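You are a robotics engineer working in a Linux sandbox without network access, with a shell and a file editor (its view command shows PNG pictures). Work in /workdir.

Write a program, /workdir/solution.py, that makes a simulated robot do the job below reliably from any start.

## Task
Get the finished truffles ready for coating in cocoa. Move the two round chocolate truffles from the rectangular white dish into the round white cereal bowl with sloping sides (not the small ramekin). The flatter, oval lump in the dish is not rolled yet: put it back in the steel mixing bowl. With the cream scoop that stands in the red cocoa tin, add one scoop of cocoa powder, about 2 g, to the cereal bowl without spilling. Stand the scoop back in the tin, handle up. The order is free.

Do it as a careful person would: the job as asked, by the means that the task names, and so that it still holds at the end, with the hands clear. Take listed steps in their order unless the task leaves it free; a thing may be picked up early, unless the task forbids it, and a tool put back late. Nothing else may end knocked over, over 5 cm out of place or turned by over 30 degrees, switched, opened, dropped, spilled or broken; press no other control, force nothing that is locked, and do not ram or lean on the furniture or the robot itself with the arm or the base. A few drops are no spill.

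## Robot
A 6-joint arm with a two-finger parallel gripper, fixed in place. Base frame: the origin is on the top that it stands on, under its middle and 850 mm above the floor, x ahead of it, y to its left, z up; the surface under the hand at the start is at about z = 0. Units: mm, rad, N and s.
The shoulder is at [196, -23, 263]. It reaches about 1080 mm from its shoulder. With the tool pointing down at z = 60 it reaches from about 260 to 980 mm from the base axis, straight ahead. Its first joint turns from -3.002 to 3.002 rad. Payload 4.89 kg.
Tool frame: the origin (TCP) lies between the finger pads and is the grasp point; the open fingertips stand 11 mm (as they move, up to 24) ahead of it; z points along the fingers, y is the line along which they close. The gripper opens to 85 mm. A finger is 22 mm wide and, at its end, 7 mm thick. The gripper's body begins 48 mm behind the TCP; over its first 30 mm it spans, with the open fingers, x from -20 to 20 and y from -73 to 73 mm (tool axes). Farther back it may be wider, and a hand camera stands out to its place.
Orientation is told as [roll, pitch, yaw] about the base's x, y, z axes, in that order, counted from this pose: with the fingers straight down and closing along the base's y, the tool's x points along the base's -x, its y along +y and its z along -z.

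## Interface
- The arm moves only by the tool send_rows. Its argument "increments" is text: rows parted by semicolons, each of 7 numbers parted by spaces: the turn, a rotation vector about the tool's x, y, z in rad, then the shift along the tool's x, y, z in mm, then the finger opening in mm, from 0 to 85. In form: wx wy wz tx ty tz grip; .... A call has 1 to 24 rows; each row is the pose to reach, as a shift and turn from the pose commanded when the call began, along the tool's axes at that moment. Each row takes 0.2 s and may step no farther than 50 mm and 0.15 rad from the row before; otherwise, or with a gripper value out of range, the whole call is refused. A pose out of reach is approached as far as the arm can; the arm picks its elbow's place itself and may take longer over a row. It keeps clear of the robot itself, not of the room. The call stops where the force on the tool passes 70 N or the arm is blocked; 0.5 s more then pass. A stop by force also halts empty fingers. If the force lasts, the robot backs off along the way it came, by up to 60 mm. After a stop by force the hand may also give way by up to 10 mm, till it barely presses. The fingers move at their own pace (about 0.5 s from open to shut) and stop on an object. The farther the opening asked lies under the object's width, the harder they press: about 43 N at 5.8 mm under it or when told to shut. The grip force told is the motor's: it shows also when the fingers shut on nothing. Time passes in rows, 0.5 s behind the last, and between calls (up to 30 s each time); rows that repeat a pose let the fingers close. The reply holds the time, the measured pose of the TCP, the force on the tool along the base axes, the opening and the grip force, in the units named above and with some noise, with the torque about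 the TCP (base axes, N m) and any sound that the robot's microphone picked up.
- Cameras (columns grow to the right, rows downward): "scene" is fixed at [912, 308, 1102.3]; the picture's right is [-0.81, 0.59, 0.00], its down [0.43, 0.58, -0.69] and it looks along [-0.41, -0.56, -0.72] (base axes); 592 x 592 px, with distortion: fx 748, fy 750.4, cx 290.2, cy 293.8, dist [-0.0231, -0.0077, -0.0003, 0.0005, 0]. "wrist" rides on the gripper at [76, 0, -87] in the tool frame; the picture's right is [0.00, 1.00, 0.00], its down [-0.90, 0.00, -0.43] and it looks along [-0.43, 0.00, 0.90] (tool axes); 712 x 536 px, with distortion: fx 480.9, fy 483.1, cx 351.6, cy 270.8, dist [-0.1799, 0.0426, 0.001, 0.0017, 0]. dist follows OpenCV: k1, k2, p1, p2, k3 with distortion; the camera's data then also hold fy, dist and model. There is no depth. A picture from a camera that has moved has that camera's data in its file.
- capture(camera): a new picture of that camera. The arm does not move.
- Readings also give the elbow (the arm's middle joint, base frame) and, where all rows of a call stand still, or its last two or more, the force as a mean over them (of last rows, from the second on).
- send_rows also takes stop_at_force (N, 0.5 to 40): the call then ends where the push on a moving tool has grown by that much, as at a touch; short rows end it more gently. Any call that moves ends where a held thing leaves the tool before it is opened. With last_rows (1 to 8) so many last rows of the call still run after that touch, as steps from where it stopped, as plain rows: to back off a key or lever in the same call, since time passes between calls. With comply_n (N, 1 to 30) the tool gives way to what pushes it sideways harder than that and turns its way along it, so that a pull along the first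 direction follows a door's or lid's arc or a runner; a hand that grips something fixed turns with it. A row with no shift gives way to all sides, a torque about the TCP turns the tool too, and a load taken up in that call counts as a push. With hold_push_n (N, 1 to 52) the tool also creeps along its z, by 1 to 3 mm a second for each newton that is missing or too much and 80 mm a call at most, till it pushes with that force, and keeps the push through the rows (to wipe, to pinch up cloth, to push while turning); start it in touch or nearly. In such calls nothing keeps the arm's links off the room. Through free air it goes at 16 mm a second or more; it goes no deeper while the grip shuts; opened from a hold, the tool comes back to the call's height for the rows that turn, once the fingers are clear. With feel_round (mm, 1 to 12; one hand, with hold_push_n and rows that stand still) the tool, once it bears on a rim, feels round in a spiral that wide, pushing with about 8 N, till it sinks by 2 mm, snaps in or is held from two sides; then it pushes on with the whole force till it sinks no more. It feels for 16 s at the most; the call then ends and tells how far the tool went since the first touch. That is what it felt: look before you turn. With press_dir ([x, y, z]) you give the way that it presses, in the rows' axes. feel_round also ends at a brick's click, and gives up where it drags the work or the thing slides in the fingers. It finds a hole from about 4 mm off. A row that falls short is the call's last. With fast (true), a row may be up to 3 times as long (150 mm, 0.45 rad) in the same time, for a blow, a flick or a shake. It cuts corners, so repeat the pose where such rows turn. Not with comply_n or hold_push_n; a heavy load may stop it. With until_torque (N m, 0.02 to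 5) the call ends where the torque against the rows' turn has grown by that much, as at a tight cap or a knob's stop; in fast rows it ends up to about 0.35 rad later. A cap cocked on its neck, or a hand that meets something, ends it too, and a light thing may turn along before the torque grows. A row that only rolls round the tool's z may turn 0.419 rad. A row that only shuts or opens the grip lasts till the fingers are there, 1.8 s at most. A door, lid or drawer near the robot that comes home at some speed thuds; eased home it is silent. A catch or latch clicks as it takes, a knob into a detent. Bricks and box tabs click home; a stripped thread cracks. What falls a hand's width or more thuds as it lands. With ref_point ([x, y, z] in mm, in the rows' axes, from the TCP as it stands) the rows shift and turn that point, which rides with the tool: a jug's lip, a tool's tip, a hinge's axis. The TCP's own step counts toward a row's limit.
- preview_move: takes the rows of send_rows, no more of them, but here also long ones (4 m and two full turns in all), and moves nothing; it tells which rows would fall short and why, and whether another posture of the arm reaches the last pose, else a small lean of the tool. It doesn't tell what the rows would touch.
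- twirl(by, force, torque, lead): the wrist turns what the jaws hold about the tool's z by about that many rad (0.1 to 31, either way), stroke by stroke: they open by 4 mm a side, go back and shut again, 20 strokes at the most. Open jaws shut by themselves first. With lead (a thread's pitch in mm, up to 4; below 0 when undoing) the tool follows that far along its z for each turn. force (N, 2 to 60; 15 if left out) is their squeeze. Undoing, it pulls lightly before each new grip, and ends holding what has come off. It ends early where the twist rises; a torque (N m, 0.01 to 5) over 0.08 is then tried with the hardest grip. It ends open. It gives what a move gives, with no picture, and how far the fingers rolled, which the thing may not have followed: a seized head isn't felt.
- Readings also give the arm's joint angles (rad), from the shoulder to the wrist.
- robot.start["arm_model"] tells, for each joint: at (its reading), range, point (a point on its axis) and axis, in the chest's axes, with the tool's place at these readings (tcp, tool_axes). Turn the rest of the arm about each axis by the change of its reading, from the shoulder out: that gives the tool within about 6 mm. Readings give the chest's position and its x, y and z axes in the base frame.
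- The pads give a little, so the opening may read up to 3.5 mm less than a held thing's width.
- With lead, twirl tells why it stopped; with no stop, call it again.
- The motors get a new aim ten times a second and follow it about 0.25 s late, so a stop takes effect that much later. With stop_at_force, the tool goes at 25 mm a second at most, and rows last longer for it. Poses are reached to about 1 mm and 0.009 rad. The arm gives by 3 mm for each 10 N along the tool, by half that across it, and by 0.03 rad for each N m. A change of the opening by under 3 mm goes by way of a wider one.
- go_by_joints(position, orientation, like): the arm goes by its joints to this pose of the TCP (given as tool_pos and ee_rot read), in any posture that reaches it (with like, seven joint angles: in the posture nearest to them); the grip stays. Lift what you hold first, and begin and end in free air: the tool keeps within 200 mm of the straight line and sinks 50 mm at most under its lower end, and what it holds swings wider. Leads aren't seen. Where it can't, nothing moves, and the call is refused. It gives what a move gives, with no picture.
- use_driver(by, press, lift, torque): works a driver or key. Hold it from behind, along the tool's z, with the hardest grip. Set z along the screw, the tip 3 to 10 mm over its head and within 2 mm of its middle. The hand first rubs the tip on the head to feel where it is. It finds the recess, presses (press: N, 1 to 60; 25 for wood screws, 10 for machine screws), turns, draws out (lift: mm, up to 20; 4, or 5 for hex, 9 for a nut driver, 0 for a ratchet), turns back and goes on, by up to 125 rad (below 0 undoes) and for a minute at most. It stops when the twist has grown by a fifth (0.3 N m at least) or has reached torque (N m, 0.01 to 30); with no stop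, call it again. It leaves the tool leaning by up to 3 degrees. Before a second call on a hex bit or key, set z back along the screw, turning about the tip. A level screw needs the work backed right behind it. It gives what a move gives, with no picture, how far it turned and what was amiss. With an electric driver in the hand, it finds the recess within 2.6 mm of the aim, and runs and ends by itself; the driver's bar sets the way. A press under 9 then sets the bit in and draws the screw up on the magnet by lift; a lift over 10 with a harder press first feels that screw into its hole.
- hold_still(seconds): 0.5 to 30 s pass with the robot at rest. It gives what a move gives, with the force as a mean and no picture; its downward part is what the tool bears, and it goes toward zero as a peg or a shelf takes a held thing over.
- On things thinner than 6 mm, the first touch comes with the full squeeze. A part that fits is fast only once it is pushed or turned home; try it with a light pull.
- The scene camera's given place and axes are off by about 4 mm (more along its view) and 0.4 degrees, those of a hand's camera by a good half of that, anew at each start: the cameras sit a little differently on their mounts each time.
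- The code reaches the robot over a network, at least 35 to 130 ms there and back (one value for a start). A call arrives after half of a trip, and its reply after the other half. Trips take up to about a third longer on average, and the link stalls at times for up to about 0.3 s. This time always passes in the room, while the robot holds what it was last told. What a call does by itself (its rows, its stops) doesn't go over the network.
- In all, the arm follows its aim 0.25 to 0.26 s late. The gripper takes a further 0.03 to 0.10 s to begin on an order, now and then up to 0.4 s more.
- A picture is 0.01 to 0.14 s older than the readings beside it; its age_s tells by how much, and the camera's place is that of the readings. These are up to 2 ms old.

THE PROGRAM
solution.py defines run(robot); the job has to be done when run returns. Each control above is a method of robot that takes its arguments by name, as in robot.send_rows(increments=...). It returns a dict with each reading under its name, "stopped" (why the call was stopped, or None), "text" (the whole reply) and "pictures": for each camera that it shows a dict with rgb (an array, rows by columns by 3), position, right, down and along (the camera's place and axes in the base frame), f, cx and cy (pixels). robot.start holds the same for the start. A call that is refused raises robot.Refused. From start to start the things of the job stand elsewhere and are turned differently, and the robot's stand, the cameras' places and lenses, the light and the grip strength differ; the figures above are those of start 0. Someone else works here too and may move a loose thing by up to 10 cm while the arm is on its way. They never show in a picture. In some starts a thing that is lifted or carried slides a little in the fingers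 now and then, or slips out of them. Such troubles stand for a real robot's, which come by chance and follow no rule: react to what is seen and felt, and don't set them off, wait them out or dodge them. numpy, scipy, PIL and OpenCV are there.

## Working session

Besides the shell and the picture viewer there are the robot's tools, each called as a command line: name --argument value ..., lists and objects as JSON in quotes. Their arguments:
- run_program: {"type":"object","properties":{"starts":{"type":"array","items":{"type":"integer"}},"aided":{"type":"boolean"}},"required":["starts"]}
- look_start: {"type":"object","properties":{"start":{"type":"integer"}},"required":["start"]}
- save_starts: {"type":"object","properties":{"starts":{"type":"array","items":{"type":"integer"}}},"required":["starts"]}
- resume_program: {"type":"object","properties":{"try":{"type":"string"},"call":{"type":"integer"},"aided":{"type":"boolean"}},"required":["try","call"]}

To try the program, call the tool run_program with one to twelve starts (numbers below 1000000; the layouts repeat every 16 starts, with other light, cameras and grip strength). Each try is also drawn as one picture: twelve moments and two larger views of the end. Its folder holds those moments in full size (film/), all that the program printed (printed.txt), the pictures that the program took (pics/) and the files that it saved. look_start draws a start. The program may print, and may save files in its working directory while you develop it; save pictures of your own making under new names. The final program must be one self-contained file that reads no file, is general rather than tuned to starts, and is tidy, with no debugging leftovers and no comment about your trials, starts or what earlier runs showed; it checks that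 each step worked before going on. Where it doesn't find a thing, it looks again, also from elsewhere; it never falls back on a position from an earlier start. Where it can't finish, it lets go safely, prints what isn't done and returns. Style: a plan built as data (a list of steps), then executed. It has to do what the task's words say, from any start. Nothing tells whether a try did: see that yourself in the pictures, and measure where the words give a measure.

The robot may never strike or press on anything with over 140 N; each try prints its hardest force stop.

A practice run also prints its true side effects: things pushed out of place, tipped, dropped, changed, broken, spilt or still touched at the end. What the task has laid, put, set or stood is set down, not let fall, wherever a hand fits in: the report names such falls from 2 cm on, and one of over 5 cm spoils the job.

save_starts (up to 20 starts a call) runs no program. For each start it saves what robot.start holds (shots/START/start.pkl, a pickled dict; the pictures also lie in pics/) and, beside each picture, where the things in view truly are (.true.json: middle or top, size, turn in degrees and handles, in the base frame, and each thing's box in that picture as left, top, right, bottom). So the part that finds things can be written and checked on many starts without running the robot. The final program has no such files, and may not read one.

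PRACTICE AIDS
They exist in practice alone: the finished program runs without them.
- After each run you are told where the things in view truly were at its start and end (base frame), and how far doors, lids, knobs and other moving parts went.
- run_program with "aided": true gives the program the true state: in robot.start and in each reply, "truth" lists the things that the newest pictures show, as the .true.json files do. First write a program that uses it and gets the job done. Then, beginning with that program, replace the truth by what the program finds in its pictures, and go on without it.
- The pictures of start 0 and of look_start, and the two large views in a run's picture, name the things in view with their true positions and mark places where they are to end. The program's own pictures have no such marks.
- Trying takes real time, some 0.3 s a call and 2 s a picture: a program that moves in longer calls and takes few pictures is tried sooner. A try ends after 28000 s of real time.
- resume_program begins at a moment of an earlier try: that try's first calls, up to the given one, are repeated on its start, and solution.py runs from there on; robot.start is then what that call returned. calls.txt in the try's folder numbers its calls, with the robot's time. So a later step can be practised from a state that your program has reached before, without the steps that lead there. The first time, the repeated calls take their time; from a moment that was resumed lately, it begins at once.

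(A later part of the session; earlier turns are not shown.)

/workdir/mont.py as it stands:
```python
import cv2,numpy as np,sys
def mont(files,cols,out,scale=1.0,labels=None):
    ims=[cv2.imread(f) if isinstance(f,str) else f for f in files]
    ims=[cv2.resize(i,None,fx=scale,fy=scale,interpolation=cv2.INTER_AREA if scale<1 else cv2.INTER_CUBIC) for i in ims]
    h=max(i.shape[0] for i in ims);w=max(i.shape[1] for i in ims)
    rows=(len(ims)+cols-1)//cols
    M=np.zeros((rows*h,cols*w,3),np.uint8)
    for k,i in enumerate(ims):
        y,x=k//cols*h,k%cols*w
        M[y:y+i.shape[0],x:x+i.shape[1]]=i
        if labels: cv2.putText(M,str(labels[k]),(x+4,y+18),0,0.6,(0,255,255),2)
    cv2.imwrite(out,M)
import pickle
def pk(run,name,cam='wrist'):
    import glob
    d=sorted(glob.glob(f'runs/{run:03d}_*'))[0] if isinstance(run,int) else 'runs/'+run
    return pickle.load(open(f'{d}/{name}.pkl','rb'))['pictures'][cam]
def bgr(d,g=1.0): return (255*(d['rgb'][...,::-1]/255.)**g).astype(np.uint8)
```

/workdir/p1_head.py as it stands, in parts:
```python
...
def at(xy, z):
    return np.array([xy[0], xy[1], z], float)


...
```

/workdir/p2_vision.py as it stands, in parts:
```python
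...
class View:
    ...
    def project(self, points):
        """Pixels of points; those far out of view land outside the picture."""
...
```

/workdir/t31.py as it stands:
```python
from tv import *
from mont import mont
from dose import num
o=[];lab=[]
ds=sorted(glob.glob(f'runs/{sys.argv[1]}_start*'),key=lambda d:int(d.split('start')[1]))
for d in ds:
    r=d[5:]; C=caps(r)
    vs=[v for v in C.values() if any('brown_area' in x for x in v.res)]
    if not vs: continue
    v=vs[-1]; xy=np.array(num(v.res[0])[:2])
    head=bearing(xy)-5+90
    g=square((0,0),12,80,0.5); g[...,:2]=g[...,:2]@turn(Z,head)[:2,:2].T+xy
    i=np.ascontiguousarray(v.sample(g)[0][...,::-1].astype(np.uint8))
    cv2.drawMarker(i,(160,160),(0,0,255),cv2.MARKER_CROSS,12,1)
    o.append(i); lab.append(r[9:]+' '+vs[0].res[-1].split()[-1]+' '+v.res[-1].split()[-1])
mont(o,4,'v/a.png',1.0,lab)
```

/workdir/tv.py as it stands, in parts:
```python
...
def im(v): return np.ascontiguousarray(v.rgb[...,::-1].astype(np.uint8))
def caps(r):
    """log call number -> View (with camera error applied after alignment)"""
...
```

run_program --starts '[201,203,207,210,211,212,214,215,216,217,218,219]'

```text
start 201: the program ran to its end; ended at 296 s after 166 calls; force stops 0; side effects: none; picture: runs/039_start201/film.png
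truly, at the start (base frame, mm): chocolate truffle middle [688.0, -487.0, 20.0]; cereal bowl middle [635.0, -264.0, 34.0], turned -164.0 degrees; chocolate truffle middle [683.0, -537.0, 21.0]; truffle mix lump middle [633.0, -586.0, 16.0]; steel mixing bowl middle [320.0, -583.0, 55.0], turned 89.0 degrees; cream scoop middle [507.0, -100.0, 96.0], turned 180.0 degrees; red cocoa tin middle [530.0, -100.0, 74.0], turned -90.0 degrees; wooden spatula middle [367.0, -199.0, 85.0], turned 10.0 degrees; food processor bowl middle [333.0, -211.0, 73.0], turned -155.0 degrees; chocolate truffle mix middle [317.0, -581.0, 17.0]
truly, at the end (base frame, mm): chocolate truffle middle [632.0, -250.0, 23.0]; cereal bowl middle [636.0, -265.0, 34.0], turned -163.0 degrees; chocolate truffle middle [643.0, -285.0, 24.0]; truffle mix lump middle [322.0, -586.0, 40.0]; steel mixing bowl middle [320.0, -583.0, 55.0], turned 89.0 degrees; cream scoop middle [509.0, -99.0, 98.0], turned 178.0 degrees; red cocoa tin middle [530.0, -100.0, 74.0], turned -90.0 degrees; wooden spatula middle [367.0, -199.0, 85.0], turned 10.0 degrees; food processor bowl middle [333.0, -211.0, 73.0], turned -155.0 degrees; chocolate truffle mix middle [317.0, -581.0, 16.0]
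put the lump back in the mixing bowl: a held thing left the tool
All done.

start 203: the program ran to its end; ended at 303 s after 176 calls; force stops 0; side effects: none; picture: runs/039_start203/film.png
truly, at the start (base frame, mm): chocolate truffle middle [688.0, -437.0, 20.0]; cereal bowl middle [667.0, -243.0, 34.0], turned 84.0 degrees; chocolate truffle middle [683.0, -487.0, 21.0]; truffle mix lump middle [633.0, -536.0, 16.0]; steel mixing bowl middle [285.0, -509.0, 55.0], turned -75.0 degrees; cream scoop middle [507.0, -50.0, 96.0], turned 180.0 degrees; red cocoa tin middle [530.0, -50.0, 74.0], turned -90.0 degrees; cocoa tin top [530.0, -50.0, 4.0], turned -90.0 degrees; wooden spatula middle [367.0, -149.0, 85.0], turned 10.0 degrees; food processor bowl middle [333.0, -161.0, 73.0], turned -155.0 degrees
truly, at the end (base frame, mm): chocolate truffle middle [673.0, -258.0, 21.0]; cereal bowl middle [667.0, -243.0, 34.0], turned 85.0 degrees; chocolate truffle middle [660.0, -224.0, 24.0]; truffle mix lump middle [285.0, -504.0, 40.0]; steel mixing bowl middle [285.0, -509.0, 55.0], turned -75.0 degrees; cream scoop middle [507.0, -52.0, 99.0], turned -176.0 degrees; red cocoa tin middle [529.0, -50.0, 74.0], turned -90.0 degrees; cocoa tin top [529.0, -50.0, 4.0], turned -90.0 degrees; wooden spatula middle [367.0, -149.0, 85.0], turned 10.0 degrees; food processor bowl middle [333.0, -161.0, 73.0], turned -155.0 degrees
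move the first truffle to the cereal bowl: a held thing left the tool
All done.

start 207: the program ran to its end; ended at 296 s after 157 calls; force stops 0; side effects: none; picture: runs/039_start207/film.png
truly, at the start (base frame, mm): chocolate truffle middle [688.0, -488.0, 20.0]; cereal bowl middle [647.0, -324.0, 34.0], turned -80.0 degrees; chocolate truffle middle [683.0, -538.0, 21.0]; truffle mix lump middle [633.0, -586.0, 16.0]; steel mixing bowl middle [165.0, -553.0, 55.0], turned 97.0 degrees; cream scoop middle [507.0, -100.0, 96.0], turned 180.0 degrees; red cocoa tin middle [530.0, -100.0, 74.0], turned -90.0 degrees; cocoa tin top [530.0, -100.0, 4.0], turned -90.0 degrees; chocolate truffle mix middle [162.0, -552.0, 17.0]
truly, at the end (base frame, mm): chocolate truffle middle [640.0, -310.0, 23.0]; cereal bowl middle [646.0, -325.0, 34.0], turned -81.0 degrees; chocolate truffle middle [652.0, -343.0, 24.0]; truffle mix lump middle [169.0, -563.0, 37.0]; steel mixing bowl middle [165.0, -553.0, 55.0], turned 97.0 degrees; cream scoop middle [510.0, -99.0, 98.0], turned -177.0 degrees; red cocoa tin middle [530.0, -100.0, 74.0], turned -90.0 degrees; cocoa tin top [530.0, -100.0, 4.0], turned -90.0 degrees; chocolate truffle mix middle [162.0, -552.0, 16.0]
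All done.

start 210: the program ran to its end; ended at 353 s after 215 calls; force stops 0; side effects: none; picture: runs/039_start210/film.png
truly, at the start (base frame, mm): chocolate truffle middle [688.0, -488.0, 20.0]; cereal bowl middle [628.0, -304.0, 34.0], turned -97.0 degrees; chocolate truffle middle [683.0, -538.0, 21.0]; truffle mix lump middle [633.0, -586.0, 16.0]; steel mixing bowl middle [151.0, -516.0, 55.0], turned 85.0 degrees; cream scoop middle [507.0, -100.0, 96.0], turned 180.0 degrees; red cocoa tin middle [530.0, -100.0, 74.0], turned -90.0 degrees; wooden spatula middle [366.0, -199.0, 85.0], turned 10.0 degrees; food processor bowl middle [333.0, -211.0, 73.0], turned -155.0 degrees; chocolate truffle mix middle [148.0, -514.0, 17.0]
truly, at the end (base frame, mm): chocolate truffle middle [633.0, -319.0, 23.0]; cereal bowl middle [628.0, -304.0, 34.0], turned -97.0 degrees; chocolate truffle middle [623.0, -286.0, 24.0]; truffle mix lump middle [153.0, -525.0, 38.0]; steel mixing bowl middle [151.0, -516.0, 55.0], turned 85.0 degrees; cream scoop middle [508.0, -100.0, 99.0], turned -179.0 degrees; red cocoa tin middle [530.0, -100.0, 74.0], turned -90.0 degrees; wooden spatula middle [366.0, -199.0, 85.0], turned 10.0 degrees; food processor bowl middle [333.0, -211.0, 73.0], turned -155.0 degrees; chocolate truffle mix middle [148.0, -514.0, 16.0]
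truly, parts that move: kitchen scale tare button slides from 0 (shut) to 2 (open) mm: -0 at the start, -0 to -0 on the way, -0 at the end
All done.

start 211: the program ran to its end; ended at 308 s after 177 calls; force stops 0; side effects: none; picture: runs/039_start211/film.png
truly, at the start (base frame, mm): chocolate truffle middle [688.0, -537.0, 20.0]; cereal bowl middle [684.0, -234.0, 34.0], turned -177.0 degrees; chocolate truffle middle [683.0, -587.0, 21.0]; truffle mix lump middle [633.0, -636.0, 16.0]; steel mixing bowl middle [342.0, -577.0, 55.0], turned 94.0 degrees; cream scoop middle [507.0, -150.0, 96.0], turned 180.0 degrees; red cocoa tin middle [530.0, -150.0, 74.0], turned -90.0 degrees; wooden spatula middle [367.0, -249.0, 85.0], turned 10.0 degrees; food processor bowl middle [333.0, -261.0, 73.0], turned -155.0 degrees
truly, at the end (base frame, mm): chocolate truffle middle [692.0, -249.0, 23.0]; cereal bowl middle [684.0, -234.0, 34.0], turned -177.0 degrees; chocolate truffle middle [675.0, -218.0, 24.0]; truffle mix lump middle [344.0, -587.0, 37.0]; steel mixing bowl middle [342.0, -577.0, 55.0], turned 94.0 degrees; cream scoop middle [509.0, -151.0, 98.0], turned -179.0 degrees; red cocoa tin middle [530.0, -150.0, 74.0], turned -90.0 degrees; wooden spatula middle [367.0, -249.0, 85.0], turned 10.0 degrees; food processor bowl middle [333.0, -261.0, 73.0], turned -155.0 degrees
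All done.

start 212: the program ran to its end; ended at 297 s after 170 calls; force stops 0; side effects: none; picture: runs/039_start212/film.png
truly, at the start (base frame, mm): chocolate truffle middle [688.0, -437.0, 20.0]; cereal bowl middle [634.0, -244.0, 34.0], turned -19.0 degrees; chocolate truffle middle [683.0, -487.0, 21.0]; truffle mix lump middle [633.0, -536.0, 16.0]; steel mixing bowl middle [161.0, -498.0, 55.0], turned -23.0 degrees; cream scoop middle [507.0, -50.0, 96.0], turned 180.0 degrees; red cocoa tin middle [530.0, -50.0, 74.0], turned -90.0 degrees; cocoa tin top [530.0, -50.0, 4.0], turned -90.0 degrees; wooden spatula middle [367.0, -149.0, 85.0], turned 10.0 degrees; food processor bowl middle [333.0, -161.0, 73.0], turned -155.0 degrees
truly, at the end (base frame, mm): chocolate truffle middle [629.0, -228.0, 23.0]; cereal bowl middle [634.0, -245.0, 34.0], turned -19.0 degrees; chocolate truffle middle [641.0, -263.0, 23.0]; truffle mix lump middle [165.0, -500.0, 40.0]; steel mixing bowl middle [161.0, -498.0, 55.0], turned -23.0 degrees; cream scoop middle [508.0, -49.0, 98.0], turned 178.0 degrees; red cocoa tin middle [530.0, -50.0, 74.0], turned -90.0 degrees; cocoa tin top [530.0, -50.0, 4.0], turned -90.0 degrees; wooden spatula middle [367.0, -149.0, 85.0], turned 10.0 degrees; food processor bowl middle [333.0, -161.0, 73.0], turned -155.0 degrees
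move the second truffle to the cereal bowl: a held thing left the tool
All done.

start 214: the program ran to its end; ended at 331 s after 182 calls; force stops 0; side effects: none; picture: runs/039_start214/film.png
truly, at the start (base frame, mm): chocolate truffle middle [688.0, -487.0, 20.0]; cereal bowl middle [662.0, -291.0, 34.0], turned -153.0 degrees; chocolate truffle middle [683.0, -537.0, 21.0]; truffle mix lump middle [633.0, -586.0, 16.0]; steel mixing bowl middle [161.0, -523.0, 55.0], turned 172.0 degrees; cream scoop middle [507.0, -100.0, 96.0], turned 180.0 degrees; red cocoa tin middle [530.0, -100.0, 74.0], turned -90.0 degrees; wooden spatula middle [367.0, -199.0, 85.0], turned 10.0 degrees; food processor bowl middle [333.0, -211.0, 73.0], turned -155.0 degrees; white ceramic dish middle [637.0, -574.0, 26.0], turned -91.0 degrees
truly, at the end (base frame, mm): chocolate truffle middle [668.0, -307.0, 23.0]; cereal bowl middle [662.0, -291.0, 34.0], turned -153.0 degrees; chocolate truffle middle [657.0, -275.0, 24.0]; truffle mix lump middle [172.0, -529.0, 38.0]; steel mixing bowl middle [161.0, -523.0, 55.0], turned 172.0 degrees; cream scoop middle [508.0, -99.0, 99.0], turned 179.0 degrees; red cocoa tin middle [530.0, -100.0, 74.0], turned -90.0 degrees; wooden spatula middle [367.0, -199.0, 85.0], turned 10.0 degrees; food processor bowl middle [333.0, -211.0, 73.0], turned -155.0 degrees; white ceramic dish middle [637.0, -574.0, 26.0], turned -91.0 degrees
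All done.

start 215: the program ran to its end; ended at 332 s after 185 calls; force stops 0; side effects: none; picture: runs/039_start215/film.png
truly, at the start (base frame, mm): chocolate truffle middle [688.0, -488.0, 20.0]; cereal bowl middle [589.0, -316.0, 34.0], turned -106.0 degrees; chocolate truffle middle [683.0, -538.0, 21.0]; truffle mix lump middle [633.0, -586.0, 16.0]; steel mixing bowl middle [169.0, -560.0, 55.0], turned 145.0 degrees; cream scoop middle [507.0, -100.0, 96.0], turned 180.0 degrees; red cocoa tin middle [530.0, -100.0, 74.0], turned -90.0 degrees
truly, at the end (base frame, mm): chocolate truffle middle [597.0, -331.0, 24.0]; cereal bowl middle [589.0, -316.0, 34.0], turned -106.0 degrees; chocolate truffle middle [582.0, -299.0, 24.0]; truffle mix lump middle [179.0, -581.0, 38.0]; steel mixing bowl middle [169.0, -560.0, 55.0], turned 145.0 degrees; cream scoop middle [510.0, -102.0, 98.0], turned 178.0 degrees; red cocoa tin middle [530.0, -100.0, 74.0], turned -90.0 degrees
move the first truffle to the cereal bowl: the piece is not in the fingers
All done.

start 216: the program ran to its end; ended at 460 s after 242 calls; force stops 0; side effects: none; picture: runs/039_start216/film.png
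truly, at the start (base frame, mm): chocolate truffle middle [688.0, -537.0, 20.0]; cereal bowl middle [612.0, -327.0, 34.0], turned -156.0 degrees; chocolate truffle middle [683.0, -587.0, 21.0]; truffle mix lump middle [633.0, -636.0, 16.0]; steel mixing bowl middle [247.0, -613.0, 55.0], turned 6.0 degrees; cream scoop middle [507.0, -150.0, 96.0], turned 180.0 degrees; red cocoa tin middle [530.0, -150.0, 74.0], turned -90.0 degrees; wooden spatula middle [367.0, -249.0, 85.0], turned 10.0 degrees; food processor bowl middle [333.0, -261.0, 73.0], turned -155.0 degrees
truly, at the end (base frame, mm): chocolate truffle middle [619.0, -342.0, 23.0]; cereal bowl middle [613.0, -326.0, 34.0], turned -157.0 degrees; chocolate truffle middle [609.0, -308.0, 24.0]; truffle mix lump middle [236.0, -616.0, 37.0]; steel mixing bowl middle [247.0, -613.0, 55.0], turned 6.0 degrees; cream scoop middle [510.0, -150.0, 99.0], turned -180.0 degrees; red cocoa tin middle [531.0, -151.0, 74.0], turned -90.0 degrees; wooden spatula middle [367.0, -249.0, 85.0], turned 10.0 degrees; food processor bowl middle [333.0, -261.0, 73.0], turned -155.0 degrees
All done.

start 217: the program ran to its end; ended at 318 s after 176 calls; force stops 0; side effects: none; picture: runs/039_start217/film.png
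truly, at the start (base frame, mm): chocolate truffle middle [688.0, -488.0, 20.0]; cereal bowl middle [635.0, -264.0, 34.0], turned -164.0 degrees; chocolate truffle middle [683.0, -538.0, 21.0]; truffle mix lump middle [633.0, -586.0, 16.0]; steel mixing bowl middle [320.0, -583.0, 55.0], turned 89.0 degrees; cream scoop middle [507.0, -100.0, 96.0], turned 180.0 degrees; red cocoa tin middle [530.0, -100.0, 74.0], turned -90.0 degrees; cocoa tin top [530.0, -100.0, 4.0], turned -90.0 degrees; wooden spatula middle [366.0, -199.0, 85.0], turned 10.0 degrees; food processor bowl middle [333.0, -211.0, 73.0], turned -155.0 degrees
truly, at the end (base frame, mm): chocolate truffle middle [641.0, -279.0, 23.0]; cereal bowl middle [635.0, -264.0, 34.0], turned -164.0 degrees; chocolate truffle middle [628.0, -247.0, 24.0]; truffle mix lump middle [318.0, -592.0, 38.0]; steel mixing bowl middle [320.0, -583.0, 55.0], turned 89.0 degrees; cream scoop middle [509.0, -100.0, 99.0], turned 178.0 degrees; red cocoa tin middle [530.0, -100.0, 74.0], turned -90.0 degrees; cocoa tin top [530.0, -100.0, 4.0], turned -90.0 degrees; wooden spatula middle [366.0, -199.0, 85.0], turned 10.0 degrees; food processor bowl middle [333.0, -211.0, 73.0], turned -155.0 degrees
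All done.

start 218: the program ran to its end; ended at 423 s after 250 calls; force stops 0; side effects: none; picture: runs/039_start218/film.png
truly, at the start (base frame, mm): chocolate truffle middle [688.0, -537.0, 20.0]; cereal bowl middle [615.0, -355.0, 34.0], turned 13.0 degrees; chocolate truffle middle [683.0, -587.0, 21.0]; truffle mix lump middle [633.0, -636.0, 16.0]; steel mixing bowl middle [283.0, -599.0, 55.0], turned 97.0 degrees; cream scoop middle [507.0, -150.0, 96.0], turned 180.0 degrees; red cocoa tin middle [530.0, -150.0, 74.0], turned -90.0 degrees; wooden spatula middle [367.0, -249.0, 85.0], turned 10.0 degrees; food processor bowl middle [333.0, -261.0, 73.0], turned -155.0 degrees; chocolate truffle mix middle [280.0, -598.0, 17.0]
truly, at the end (base frame, mm): chocolate truffle middle [622.0, -371.0, 24.0]; cereal bowl middle [615.0, -355.0, 34.0], turned 13.0 degrees; chocolate truffle middle [609.0, -339.0, 23.0]; truffle mix lump middle [283.0, -606.0, 39.0]; steel mixing bowl middle [283.0, -599.0, 55.0], turned 97.0 degrees; cream scoop middle [508.0, -150.0, 99.0], turned 180.0 degrees; red cocoa tin middle [529.0, -150.0, 74.0], turned -90.0 degrees; wooden spatula middle [367.0, -249.0, 85.0], turned 10.0 degrees; food processor bowl middle [333.0, -261.0, 73.0], turned -155.0 degrees; chocolate truffle mix middle [280.0, -598.0, 16.0]
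move the first truffle to the cereal bowl: the grip did not take
move the second truffle to the cereal bowl: too few truffles show in the cereal bowl
move the second truffle to the cereal bowl: it is not to be seen
move the second truffle to the cereal bowl: it is not to be seen
move the second truffle to the cereal bowl: it is not to be seen
move the second truffle to the cereal bowl: it is not to be seen
Not done: move the second truffle to the cereal bowl

start 219: the program ran to its end; ended at 316 s after 167 calls; force stops 0; side effects: none; picture: runs/039_start219/film.png
truly, at the start (base frame, mm): chocolate truffle middle [688.0, -437.0, 20.0]; cereal bowl middle [667.0, -243.0, 34.0], turned 84.0 degrees; chocolate truffle middle [683.0, -487.0, 21.0]; truffle mix lump middle [633.0, -536.0, 16.0]; steel mixing bowl middle [285.0, -509.0, 55.0], turned -75.0 degrees; cream scoop middle [507.0, -50.0, 96.0], turned 180.0 degrees; red cocoa tin middle [530.0, -50.0, 74.0], turned -90.0 degrees; cocoa tin top [530.0, -50.0, 4.0], turned -90.0 degrees; chocolate truffle mix middle [288.0, -510.0, 17.0]
truly, at the end (base frame, mm): chocolate truffle middle [660.0, -228.0, 23.0]; cereal bowl middle [667.0, -244.0, 34.0], turned 84.0 degrees; chocolate truffle middle [674.0, -264.0, 24.0]; truffle mix lump middle [285.0, -512.0, 39.0]; steel mixing bowl middle [285.0, -509.0, 55.0], turned -75.0 degrees; cream scoop middle [508.0, -50.0, 99.0], turned 179.0 degrees; red cocoa tin middle [530.0, -50.0, 74.0], turned -90.0 degrees; cocoa tin top [530.0, -50.0, 4.0], turned -90.0 degrees; chocolate truffle mix middle [288.0, -510.0, 16.0]
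All done.
```

```bash
cd /workdir && for s in 207 214 215 216 217 218 219; do echo -n "$s: "; grep -h -E "heap_on_cup|brown_area" runs/039_start$s/log.txt | tr '\n' ' ' | sed 's/heap_on_cup//g; s/   */ /g'; echo; done; awk '/== move the first/{f=1} /== see the cereal/{f=0} f' runs/039_start218/log.txt | grep -E "find_pieces|capture|rows 1[45]|stopped" | cut -c1-200 | head -70; python3 t31.py 039
```

```text
207:  brown_area 1530.75 185.0 181.75 186.0 106.0 103.75 5.0 0.0 brown_area 2131.25 
214:  brown_area 1483.0 126.0 125.0 205.25 127.0 140.0 153.0 158.5 181.0 105.0 103.0 0.0 0.0 brown_area 1685.75 
215:  brown_area 1572.5 123.0 115.25 232.5 81.5 87.0 0.0 0.0 brown_area 2100.25 
216:  brown_area 1369.75 139.0 139.5 176.0 122.5 137.5 148.75 156.0 179.5 24.0 25.0 185.25 133.5 150.25 12.0 12.0 173.5 216.0 169.5 131.25 133.75 0.0 0.0 brown_area 2149.75 
217:  brown_area 1297.5 138.0 139.25 164.0 179.0 170.25 169.5 137.5 73.25 68.5 5.0 0.0 brown_area 1459.75 
218:  brown_area 1334.5 146.75 150.25 180.5 213.75 140.75 141.5 0.0 0.0 brown_area 2046.5 
219:  brown_area 1408.75 161.25 155.75 185.75 128.0 147.0 89.0 91.75 5.0 0.0 brown_area 1562.75 
39 72.5 [616.4, -365.3, 196.9] [ -0.1   0.  -75. ] c 50.0 w 49.8 0.1 F [0.1, 0.2, 0.5] rows 14  
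40 capture wrist
    find_pieces 
42 capture wrist
    find_pieces ([ 682.5 -587.5] 32.5x30.9 a78 s0.28) ([ 687.7 -537.5] 34.3x32.7 a55 s0.42)
44 capture wrist
    find_pieces ([ 687.3 -538.2] 33.2x31.8 a71 s0.29)
47 capture wrist
49 capture wrist
50 89.9 [687.5, -538.5, 31.7] [  0.    0.  -94.7] c 27.9 w 27.4 0.1 F [0.6, -0.4, 0.4] rows 15  stopped in row 15: the held thing left the tool; the commanded pose is now the measured one
56 capture wrist
    find_pieces 
58 capture wrist
    find_pieces ([ 682.1 -587.4] 32.7x30.9 a80 s0.28) ([ 687.9 -537.9] 37.7x24.7 a85 s0.42)
60 capture wrist
    find_pieces ([ 682.2 -587.9] 32.0x30.6 a77 s0.30)
63 capture wrist
65 capture wrist
66 116.2 [682.4, -587.4, 31.2] [ -0.2   0.2 -90.6] c 26.7 w 27.0 1.7 F [-0.2, 0.3, 0.1] rows 15  
68 capture wrist
70 capture wrist
    find_pieces 
72 capture wrist
74 capture wrist
81 capture wrist
    find_pieces ([ 606.8 -338.3] 34.5x28.6 a-70 s0.26)
83 capture wrist
    find_pieces ([ 606.9 -338.8] 34.7x27.8 a-76 s0.26)
85 capture wrist
    find_pieces ([ 688.5 -537.3] 37.5x24.3 a88 s0.36)
87 capture wrist
    find_pieces ([ 687.  -539.2] 36.7x24.7 a86 s0.30)
90 capture wrist
92 capture wrist
93 155.1 [687.7, -539.2, 31.1] [ -0.1  -0.2 -92. ] c 20.7 w 20.5 2.7 F [0.4, 0.4, 0.3] rows 15  
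95 capture wrist
97 capture wrist
    find_pieces ([ 606.7 -339.2] 34.7x29.2 a-70 s0.30)
99 capture wrist
101 capture wrist
108 capture wrist
    find_pieces ([ 608.1 -339.6] 35.6x29.1 a-68 s0.32)
113 capture wrist
    find_pieces ([ 608.  -338.1] 35.5x28.3 a-71 s0.34)
115 capture wrist
    find_pieces 
117 capture wrist
    find_pieces ([ 622.2 -372.4] 39.1x22.3 a-65 s0.27) ([ 495.2 -382.7] 42.5x26.1 a-87 s0.52)
119 capture wrist
    find_pieces ([ 287.8 -605.7] 36.5x26.8 a71 s0.28)
121 capture wrist
    find_pieces 
123 capture wrist
    find_pieces 
128 capture wrist
    find_pieces ([ 608.2 -338.3] 33.7x28.7 a-73 s0.37)
130 capture wrist
    find_pieces 
132 capture wrist
    find_pieces ([ 621.7 -371.7] 39.5x22.2 a-66 s0.29) ([ 494.7 -380.7] 38.8x26.8 a-88 s0.52)
134 capture wrist
    find_pieces ([ 288.5 -604.9] 37.2x26.3 a70 s0.25)
136 capture wrist
    find_pieces 
138 capture wrist
    find_pieces 
143 capture wrist
    find_pieces ([ 607.7 -338.1] 32.9x28.7 a-52 s0.37)
145 capture wrist
    find_pieces 
```

View /workdir/v/a.png

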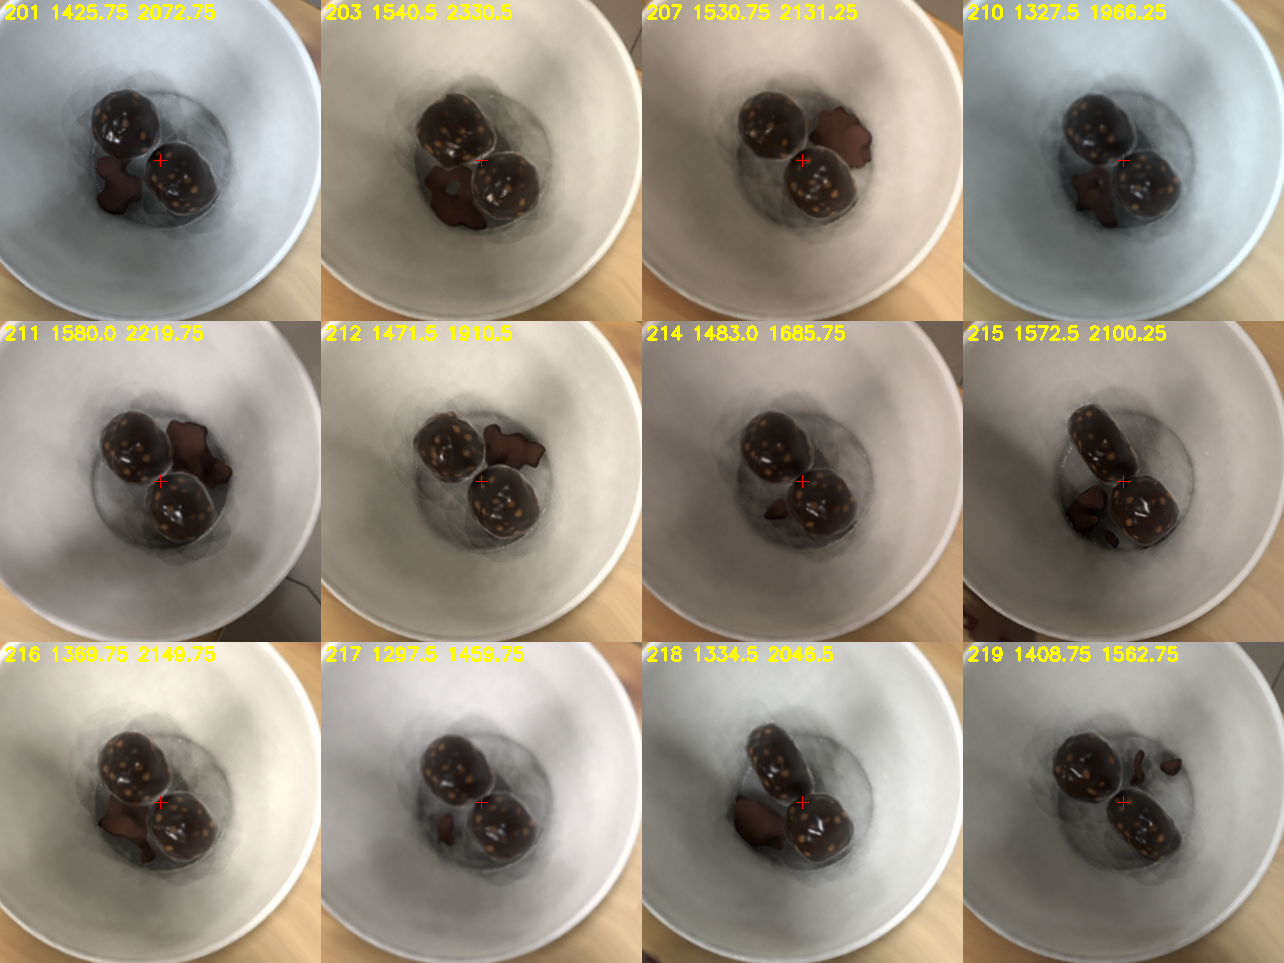

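```bash
cd /workdir; cat dev_grip.py grips.py gs.py; python3 grips.py 039 | head -50
```

```text
def _rows(h, ws, wiggle=False):
    rows = [f'0 0 0 {0.3*(-1)**i if wiggle else 0} 0 0 {w:.1f}' for i, w in enumerate(ws)] + [f'0 0 0 0 0 0 {ws[-1]:.1f}'] * 2
    h.opening = ws[-1]; r = h.robot.send_rows(increments='; '.join(rows)); h.read(r, h.commanded); return r
def _exp(job):
    h = job.hand; out = []
    p = job.robot.start['pictures']['scene']; case = _KEYS['%.1f_%.1f' % (p['f'], p['cx'])] - 200
    pieces = sorted(job.pieces_in(DISH), key=lambda p: p.elongation)[:2]; n = case
    for p in pieces:
        xy = p.xy; yaw = -70
        try:
            for k in range(8):
                n += 1; mode = n % 4; h.opening = 50
                job.travel(pose(at(xy, 134), yaw)); p = find_pieces(h.look(), xy, 20, 25)[0]; xy = p.xy
                if out and k: out[-1]['after'] = p.across(out[-1]['yaw'])
                if k: yaw = -70 + wrap(2 * (p.angle + 90 + 70)) / 2
                w = p.across(yaw); cmd = min(w, 34) - 4
                h.move(pose(at(xy, 70), yaw)); h.move(pose(at(xy, 31), yaw), stride=10)
                t = h.robot.send_rows(increments='0 0 0 0 0 0 50')['clock']
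                if mode == 0: r = _rows(h, list(cmd + 1.0 * np.arange(12, -1, -1)))
                if mode == 1: r = _rows(h, list(cmd + 1.0 * np.arange(12, -1, -1)), True)
                if mode == 2: r = _rows(h, list(cmd + 0.4 * np.arange(19, -1, -1)))
                if mode == 3: r = _rows(h, list(cmd + 0.4 * np.arange(19, -1, -1)), True)
                h.shift(12 * Z, stride=6); w2 = h.width; g2 = h.robot.hold_still(seconds=0.5)['gripper_force']
                h.shift(-12 * Z, stride=6); h.grip(46)
                out.append(dict(mode=mode, k=k, yaw=yaw, w=w, cmd=cmd, got=r['width'], gf=r['gripper_force'], dt=r['clock'] - t, stop=bool(r['stopped']), w2=w2, g2=g2))
                h.move(pose(at(xy, 134), yaw), stride=30)
            out[-1]['after'] = find_pieces(h.look(), xy, 20, 25)[0].across(yaw)
        except (IndexError, Trouble): h.grip(50); h.shift(max(134 - h.tcp[2], 1) * Z)
        json.dump(out, open('g.json', 'w'))
PLAN = PLAN[:3] + [Step('exp', _exp, attempts=1)]
import glob,re,sys,numpy as np
num=lambda s:np.array(re.findall(r'-?\d+\.?\d*',s),float)
for d in sorted(sum([glob.glob(f'runs/{a}_start*') for a in sys.argv[1:]],[])):
    L=open(d+'/log.txt').read().split('\n'); out=[]; last=None; pw=None;pt=0
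    for i,l in enumerate(L):
        if 'find_pieces (' in l: last=l
        m=re.match(r'(\d+) (\S+) \[(.*?)\] .* w (\S+) (\S+) F',l)
        if m:
            w=float(m[4]); z=num(m[3])[2]; t=float(m[2])
            if pw and pw-w>8 and z<45:
                p=re.search(r'(\S+)x(\S+) a',last); out.append(f'{p[1]}x{p[2]}>{l.split(" c ")[-1].split()[0]}:{w}({m[5]},{t-pt:.1f}s)')
            pw=w;pt=t
    b=[L[i+1] for i,l in enumerate(L[:-1]) if 'find_vessel cereal' in l and L[i+1].count('(')==2]
    print(d[5:],*out,'|',re.findall(r'(\S+x\S+) a',b[-1]) if b else '')
import glob,json,numpy as np,sys
A=[]
for f in sorted(glob.glob(f'runs/{sys.argv[1]}_*/g.json')): A+=json.load(open(f))
for m in sorted({a['mode'] for a in A}):
    B=[a for a in A if a['mode']==m]
    print('mode',m,len(B),'stops',sum(a['stop'] for a in B),'notheld',sum(a['e'] is None or a['e'][0]>-4 for a in B))
    for n,f in (('got-cmd',lambda a:a['got']-a['cmd']),('w2-got',lambda a:a['w2']-a['got']),('after-cmd',lambda a:a['after']-a['cmd']),('dt',lambda a:a['dt']),('gf',lambda a:a['gf']),('g2',lambda a:a['g2'])):
        print('  %-9s'%n,' '.join('%4.1f'%f(a) for a in B))
039_start201 43.8x29.9>24.9:25.6(1.2,4.5s) 39.7x25.9>32.7:33.7(0.6,4.6s) 33.3x31.7>27.8:26.7(1.3,4.3s) 32.2x31.2>28.2:28.9(1.1,4.0s) | ['31.9x30.2', '35.6x32.2']
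039_start203 44.0x30.0>25.0:25.6(1.0,4.1s) 35.6x25.5>22.5:23.3(1.5,3.8s) 31.9x30.8>27.1:28.1(0.4,4.6s) 37.3x33.3>30.0:29.7(1.8,4.5s) | ['34.4x32.6', '36.2x29.9']
039_start207 43.9x29.9>24.9:25.1(1.6,4.7s) 32.8x31.9>27.9:28.2(1.4,4.5s) 31.6x31.0>27.4:27.6(0.4,5.1s) | ['35.6x32.9', '33.4x30.1']
039_start210 43.8x29.9>24.9:25.5(0.8,4.5s) 31.7x30.9>27.0:27.1(1.0,4.2s) 32.9x31.8>27.9:28.5(0.8,4.6s) | ['33.3x31.3', '31.7x30.6']
039_start211 43.6x30.0>25.0:25.4(1.0,4.6s) 32.1x30.8>26.8:26.7(0.7,4.7s) 33.1x31.8>27.9:28.8(1.1,5.2s) | ['36.3x32.2', '34.4x32.2']
039_start212 44.1x30.2>25.2:25.6(0.7,4.3s) 32.8x31.8>27.8:27.5(1.1,4.5s) 31.8x31.3>27.8:27.9(1.4,4.7s) 32.1x31.2>26.5:26.2(1.1,4.4s) | ['32.7x30.8', '36.4x33.0']
039_start214 44.0x30.1>25.1:25.8(0.4,4.8s) 31.9x30.8>26.8:27.8(0.9,4.4s) 33.0x32.2>28.3:29.0(0.7,4.5s) | ['33.7x31.4', '32.1x31.5']
039_start215 44.3x30.0>25.1:25.4(0.9,4.3s) 33.0x32.0>28.0:27.8(0.0,4.1s) 32.3x30.6>26.1:25.3(1.5,3.9s) 36.0x25.9>21.9:20.0(3.8,4.7s) | ['34.6x31.4', '39.6x27.6']
039_start216 44.1x30.0>25.0:24.8(1.6,4.7s) 32.8x30.7>26.8:26.2(0.7,4.5s) 32.9x32.4>28.4:28.7(0.9,4.3s) | ['33.6x31.9', '34.0x31.7']
039_start217 43.8x29.6>24.6:25.8(1.5,4.6s) 31.6x30.5>26.5:27.0(1.0,4.0s) 32.7x31.9>28.1:28.5(1.3,4.6s) | ['33.5x30.9', '32.0x29.5']
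039_start218 44.0x29.8>24.8:23.0(1.2,4.8s) 33.2x31.8>27.9:27.4(0.1,4.5s) 32.0x30.6>26.7:27.0(1.7,4.4s) 36.7x24.7>20.7:20.5(2.7,4.8s) | ['38.5x28.3', '35.5x30.5']
039_start219 44.0x29.9>24.9:25.7(1.3,4.4s) 35.5x27.1>23.1:21.0(2.9,4.6s) 32.3x30.9>28.3:28.6(0.4,5.4s) | ['37.7x28.8', '32.4x30.7']
```

```bash
cd /workdir && for s in 203 219; do awk '/== move the first/{f=1} /== move the second/{f=0} f' runs/039_start$s/log.txt | head -22 | cut -c1-150; done; python3 grips.py 037 038 | cut -c1-220
```

```text
== move the first truffle to the cereal bowl
31 64.0 [671.2, -250.4, 197.0] [  0.1  -0.1 -65.1] c 50.0 w 49.7 0.1 F [-0.2, 0.0, 1.0] rows 15  
32 capture wrist
    find_vessel cereal bowl [ 667.9 -242.6] s1.002
    find_pieces 
33 66.8 [634.5, -501.0, 300.8] [  0.   -0.1 -84. ] c 50.0 w 49.7 0.0 F [-0.1, -0.4, 0.7] rows 10  
34 capture wrist
    find_vessel dish [ 636.7 -523.6] s1.000
    find_pieces ([ 683.3 -487.6] 32.7x30.9 a76 s0.29) ([ 688.7 -437.4] 34.2x32.8 a55 s0.42)
35 70.5 [687.8, -438.2, 134.5] [ -0.2   0.  -95.5] c 49.2 w 49.7 0.0 F [0.7, -0.5, 0.9] rows 8  
36 capture wrist
    find_pieces ([ 689.6 -437.5] 35.6x25.5 a66 s0.26)
37 71.9 [690.6, -436.8, 104.7] [  0.3   0.  -94.9] c 49.2 w 49.7 0.1 F [-0.6, 0.2, 0.1] rows 3  
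38 74.5 [689.7, -437.3, 66.3] [ -0.2   0.  -95.4] c 49.2 w 49.7 0.0 F [-0.1, -1.3, -0.7] rows 10 4 
39 capture wrist
    piece_in_hand [-15.  52.]
40 77.0 [690.5, -437.8, 31.9] [  0.1   0.1 -95.1] c 49.2 w 49.7 0.0 F [0.3, 0.3, 0.4] rows 9 4 
41 capture wrist
    piece_in_hand [-30.  55.]
42 80.8 [690.4, -437.7, 32.0] [  0.1   0.1 -95.1] c 22.5 w 23.3 1.5 F [0.3, -1.4, 0.3] rows 15  
43 83.0 [692.4, -437.8, 116.1] [  0.1   0.1 -95.1] c 22.5 w 23.3 1.6 F [-0.1, -0.2, -0.3] rows 8  
44 capture wrist
== move the first truffle to the cereal bowl
32 67.9 [670.4, -253.8, 199.8] [  0.    0.1 -65.4] c 50.0 w 49.7 0.0 F [0.3, -0.2, -1.1] rows 15  
33 capture wrist
    find_vessel cereal bowl [ 666.9 -244.5] s1.002
    find_pieces 
34 70.8 [633.9, -501.3, 300.9] [  0.    0.1 -84.3] c 50.0 w 49.7 0.1 F [-0.8, -0.3, 0.1] rows 10  
35 capture wrist
    find_vessel dish [ 636.9 -525.2] s1.000
    find_pieces ([ 683.4 -489.2] 32.7x30.8 a75 s0.29) ([ 688.8 -439.1] 34.3x32.8 a60 s0.40)
36 74.7 [690.0, -440.6, 133.7] [  0.   -0.1 -89.7] c 49.2 w 49.7 0.1 F [0.2, 0.4, 0.1] rows 8  
37 capture wrist
    find_pieces ([ 689.  -438.8] 35.5x27.1 a87 s0.25)
38 76.2 [690.5, -440.2, 103.7] [  0.    0.  -89.7] c 49.2 w 49.7 0.0 F [0.4, -0.1, 0.4] rows 3  
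39 78.9 [689.7, -438.2, 64.1] [  0.   -0.1 -89.7] c 49.2 w 49.7 0.1 F [0.0, -0.5, -0.4] rows 10 4 
40 capture wrist
    piece_in_hand [-30.  61.]
41 81.5 [690.0, -438.8, 30.9] [  0.    0.  -89.2] c 49.2 w 49.7 0.1 F [-0.6, -1.0, -0.3] rows 9 4 
42 capture wrist
    piece_in_hand [-30.  56.]
43 86.1 [690.0, -438.7, 31.2] [  0.    0.  -89.2] c 23.1 w 21.0 2.9 F [-0.2, -0.7, 1.3] rows 15  
44 88.3 [689.3, -437.8, 115.5] [  0.   -0.1 -89.2] c 23.1 w 20.5 1.8 F [0.2, 0.8, -0.7] rows 8  
45 capture wrist
037_start300 44.0x30.3>25.3:26.6(0.9,4.2s) 33.1x31.8>27.8:28.4(0.7,4.8s) 32.2x31.3>28.1:28.7(0.8,4.4s) | ['35.8x26.8', '31.2x30.5']
037_start301 43.5x30.2>25.2:24.4(1.5,4.2s) 31.7x30.6>26.8:27.3(1.2,4.5s) 32.6x31.9>28.0:28.5(0.8,4.6s) | ['32.5x30.6', '35.6x27.3']
037_start302 44.0x30.0>25.0:24.5(1.5,9.3s) 33.3x31.6>27.6:27.7(0.8,4.6s) 31.8x30.9>27.8:28.5(0.8,4.9s) | ['37.2x30.3', '30.8x27.8']
037_start303 43.9x29.8>24.8:22.8(1.1,4.8s) 31.7x30.8>26.8:27.2(0.7,4.7s) 32.8x31.9>28.2:27.9(1.2,4.4s) | ['33.5x28.9', '34.0x28.4']
037_start304 43.8x29.8>24.8:25.6(0.0,10.1s) 31.6x31.1>27.2:26.0(0.9,4.0s) 33.1x32.1>28.1:28.9(0.7,4.5s) | ['33.8x29.7', '33.2x27.9']
037_start305 44.2x30.0>25.1:25.7(1.2,4.6s) 32.9x31.9>28.0:27.9(1.2,4.0s) 31.7x27.3>27.3:25.6(1.3,4.3s) | ['31.9x28.4', '34.8x29.3']
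037_start306 44.2x30.0>25.1:26.0(0.8,4.5s) 33.3x31.6>27.9:28.5(1.6,4.6s) 31.7x31.4>27.6:28.1(0.0,4.6s) | ['35.1x29.7', '31.2x29.7']
037_start307 42.9x29.7>24.7:22.4(2.6,4.4s) 31.8x30.6>26.7:27.5(0.4,4.5s) 33.0x32.2>28.2:28.9(1.0,4.5s) | ['34.5x29.8', '48.0x32.8']
037_start308 44.0x30.1>25.1:25.7(1.3,4.8s) 33.5x31.8>27.9:28.8(0.6,4.5s) 32.1x31.4>28.1:28.2(0.9,4.5s) | ['32.9x30.5', '46.7x37.5']
037_start309 44.1x30.2>25.2:26.0(0.4,4.5s) 32.8x31.6>27.7:28.5(1.0,4.5s) 32.2x31.1>28.2:29.0(0.6,4.9s) | ['31.5x30.8', '35.0x29.4']
037_start310 43.9x30.2>25.2:25.0(1.7,4.6s) 33.4x31.7>27.8:28.4(1.5,4.0s) 31.8x30.9>27.8:26.4(1.5,4.8s) | ['34.8x27.1', '36.4x30.4']
037_start311 44.2x30.2>25.2:25.8(0.6,4.6s) 33.0x30.7>26.8:27.7(0.2,4.3s) 33.4x32.1>28.1:28.7(1.0,4.5s) | ['32.1x30.0', '35.6x28.1']
038_start205 44.0x30.0>25.0:25.6(1.3,4.5s) 32.8x31.8>27.8:28.2(0.8,4.5s) 32.1x31.0>28.1:28.4(1.2,4.7s) | ['31.8x30.7', '34.3x31.0']
038_start206 44.3x29.9>24.9:25.7(1.0,4.4s) 33.5x31.9>28.0:27.3(0.9,4.6s) 31.7x30.9>27.7:27.7(0.9,4.6s) | ['36.0x32.9', '32.6x31.0']
038_start207 43.9x29.9>24.9:25.2(0.9,9.0s) 33.5x30.5>26.6:26.4(0.1,5.0s) 32.6x32.0>28.2:28.5(1.4,4.3s) 34.3x26.5>29.5:29.7(1.2,4.5s) | ['34.3x24.0', '36.0x32.1']
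038_start208 43.9x29.9>24.9:25.7(1.0,4.5s) 32.5x31.7>27.8:28.6(1.1,4.4s) 31.9x30.6>27.8:26.0(1.7,4.6s) | ['32.7x30.1', '33.4x31.5']
038_start209 43.9x29.7>24.7:24.8(1.0,4.1s) 32.1x30.6>26.6:27.2(0.6,4.5s) 32.5x32.3>28.3:28.8(0.9,4.7s) | ['33.6x31.6', '32.0x29.3']
038_start211 43.8x30.1>25.1:25.4(1.0,4.5s) 31.6x30.9>26.9:26.9(1.2,4.4s) 33.0x32.0>28.1:28.5(1.0,4.1s) | ['35.2x32.2', '36.7x32.7']
038_start214 43.9x30.0>25.0:23.6(1.7,5.0s) 32.0x30.9>27.0:27.8(0.1,4.4s) 33.0x32.2>28.2:28.6(1.1,4.3s) | ['34.2x31.8', '31.8x31.3']
038_start215 44.2x29.9>24.9:25.6(0.7,4.5s) 31.7x30.8>26.9:27.0(0.9,4.8s) 33.0x32.3>28.3:29.1(1.3,5.0s) | ['34.2x32.3', '35.5x31.8']
038_start216 44.2x30.1>25.1:25.5(0.0,4.3s) 43.6x24.5>18.8:18.5(1.4,4.9s) 31.9x30.7>26.7:26.4(0.8,4.1s) 32.6x32.3>28.3:29.3(0.6,4.5s) | ['34.4x31.6', '32.5x30.2']
038_start217 43.6x29.8>24.8:23.5(1.1,4.2s) 31.8x30.5>26.7:27.0(0.9,4.6s) 32.5x32.0>28.0:26.1(1.7,4.9s) | ['35.2x30.9', '31.6x27.3']
038_start218 43.7x29.8>24.8:25.0(2.4,4.6s) 32.6x30.6>26.7:27.0(1.1,4.3s) 32.8x32.2>28.2:28.7(1.5,4.4s) | ['34.1x31.9', '33.2x31.7']
038_start219 43.8x29.9>25.0:25.6(1.1,4.4s) 32.3x30.6>27.1:27.5(0.3,4.8s) 32.9x32.0>28.4:28.1(1.3,4.6s) | ['36.9x34.0', '34.4x32.0']
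```

```bash
cd /workdir && cat > t38.py <<'EOF'
from tv import *
from mont import mont
o=[]
for r,n,xy in (('039_start203',36,(688,-437)),('039_start219',37,(688,-438)),('039_start218',108,(615,-355)),('039_start218',113,(615,-355))):
    v=caps(r)[n]; i=im(v); c=v.project(at(xy,20)).astype(int)
    x0,y0=max(c[0]-150,0),max(c[1]-150,0)
    o.append(i[y0:y0+300,x0:x0+300])
mont(o,4,'v/a.png',1.1)
EOF
python3 t38.py
```

```text
(no output)
```

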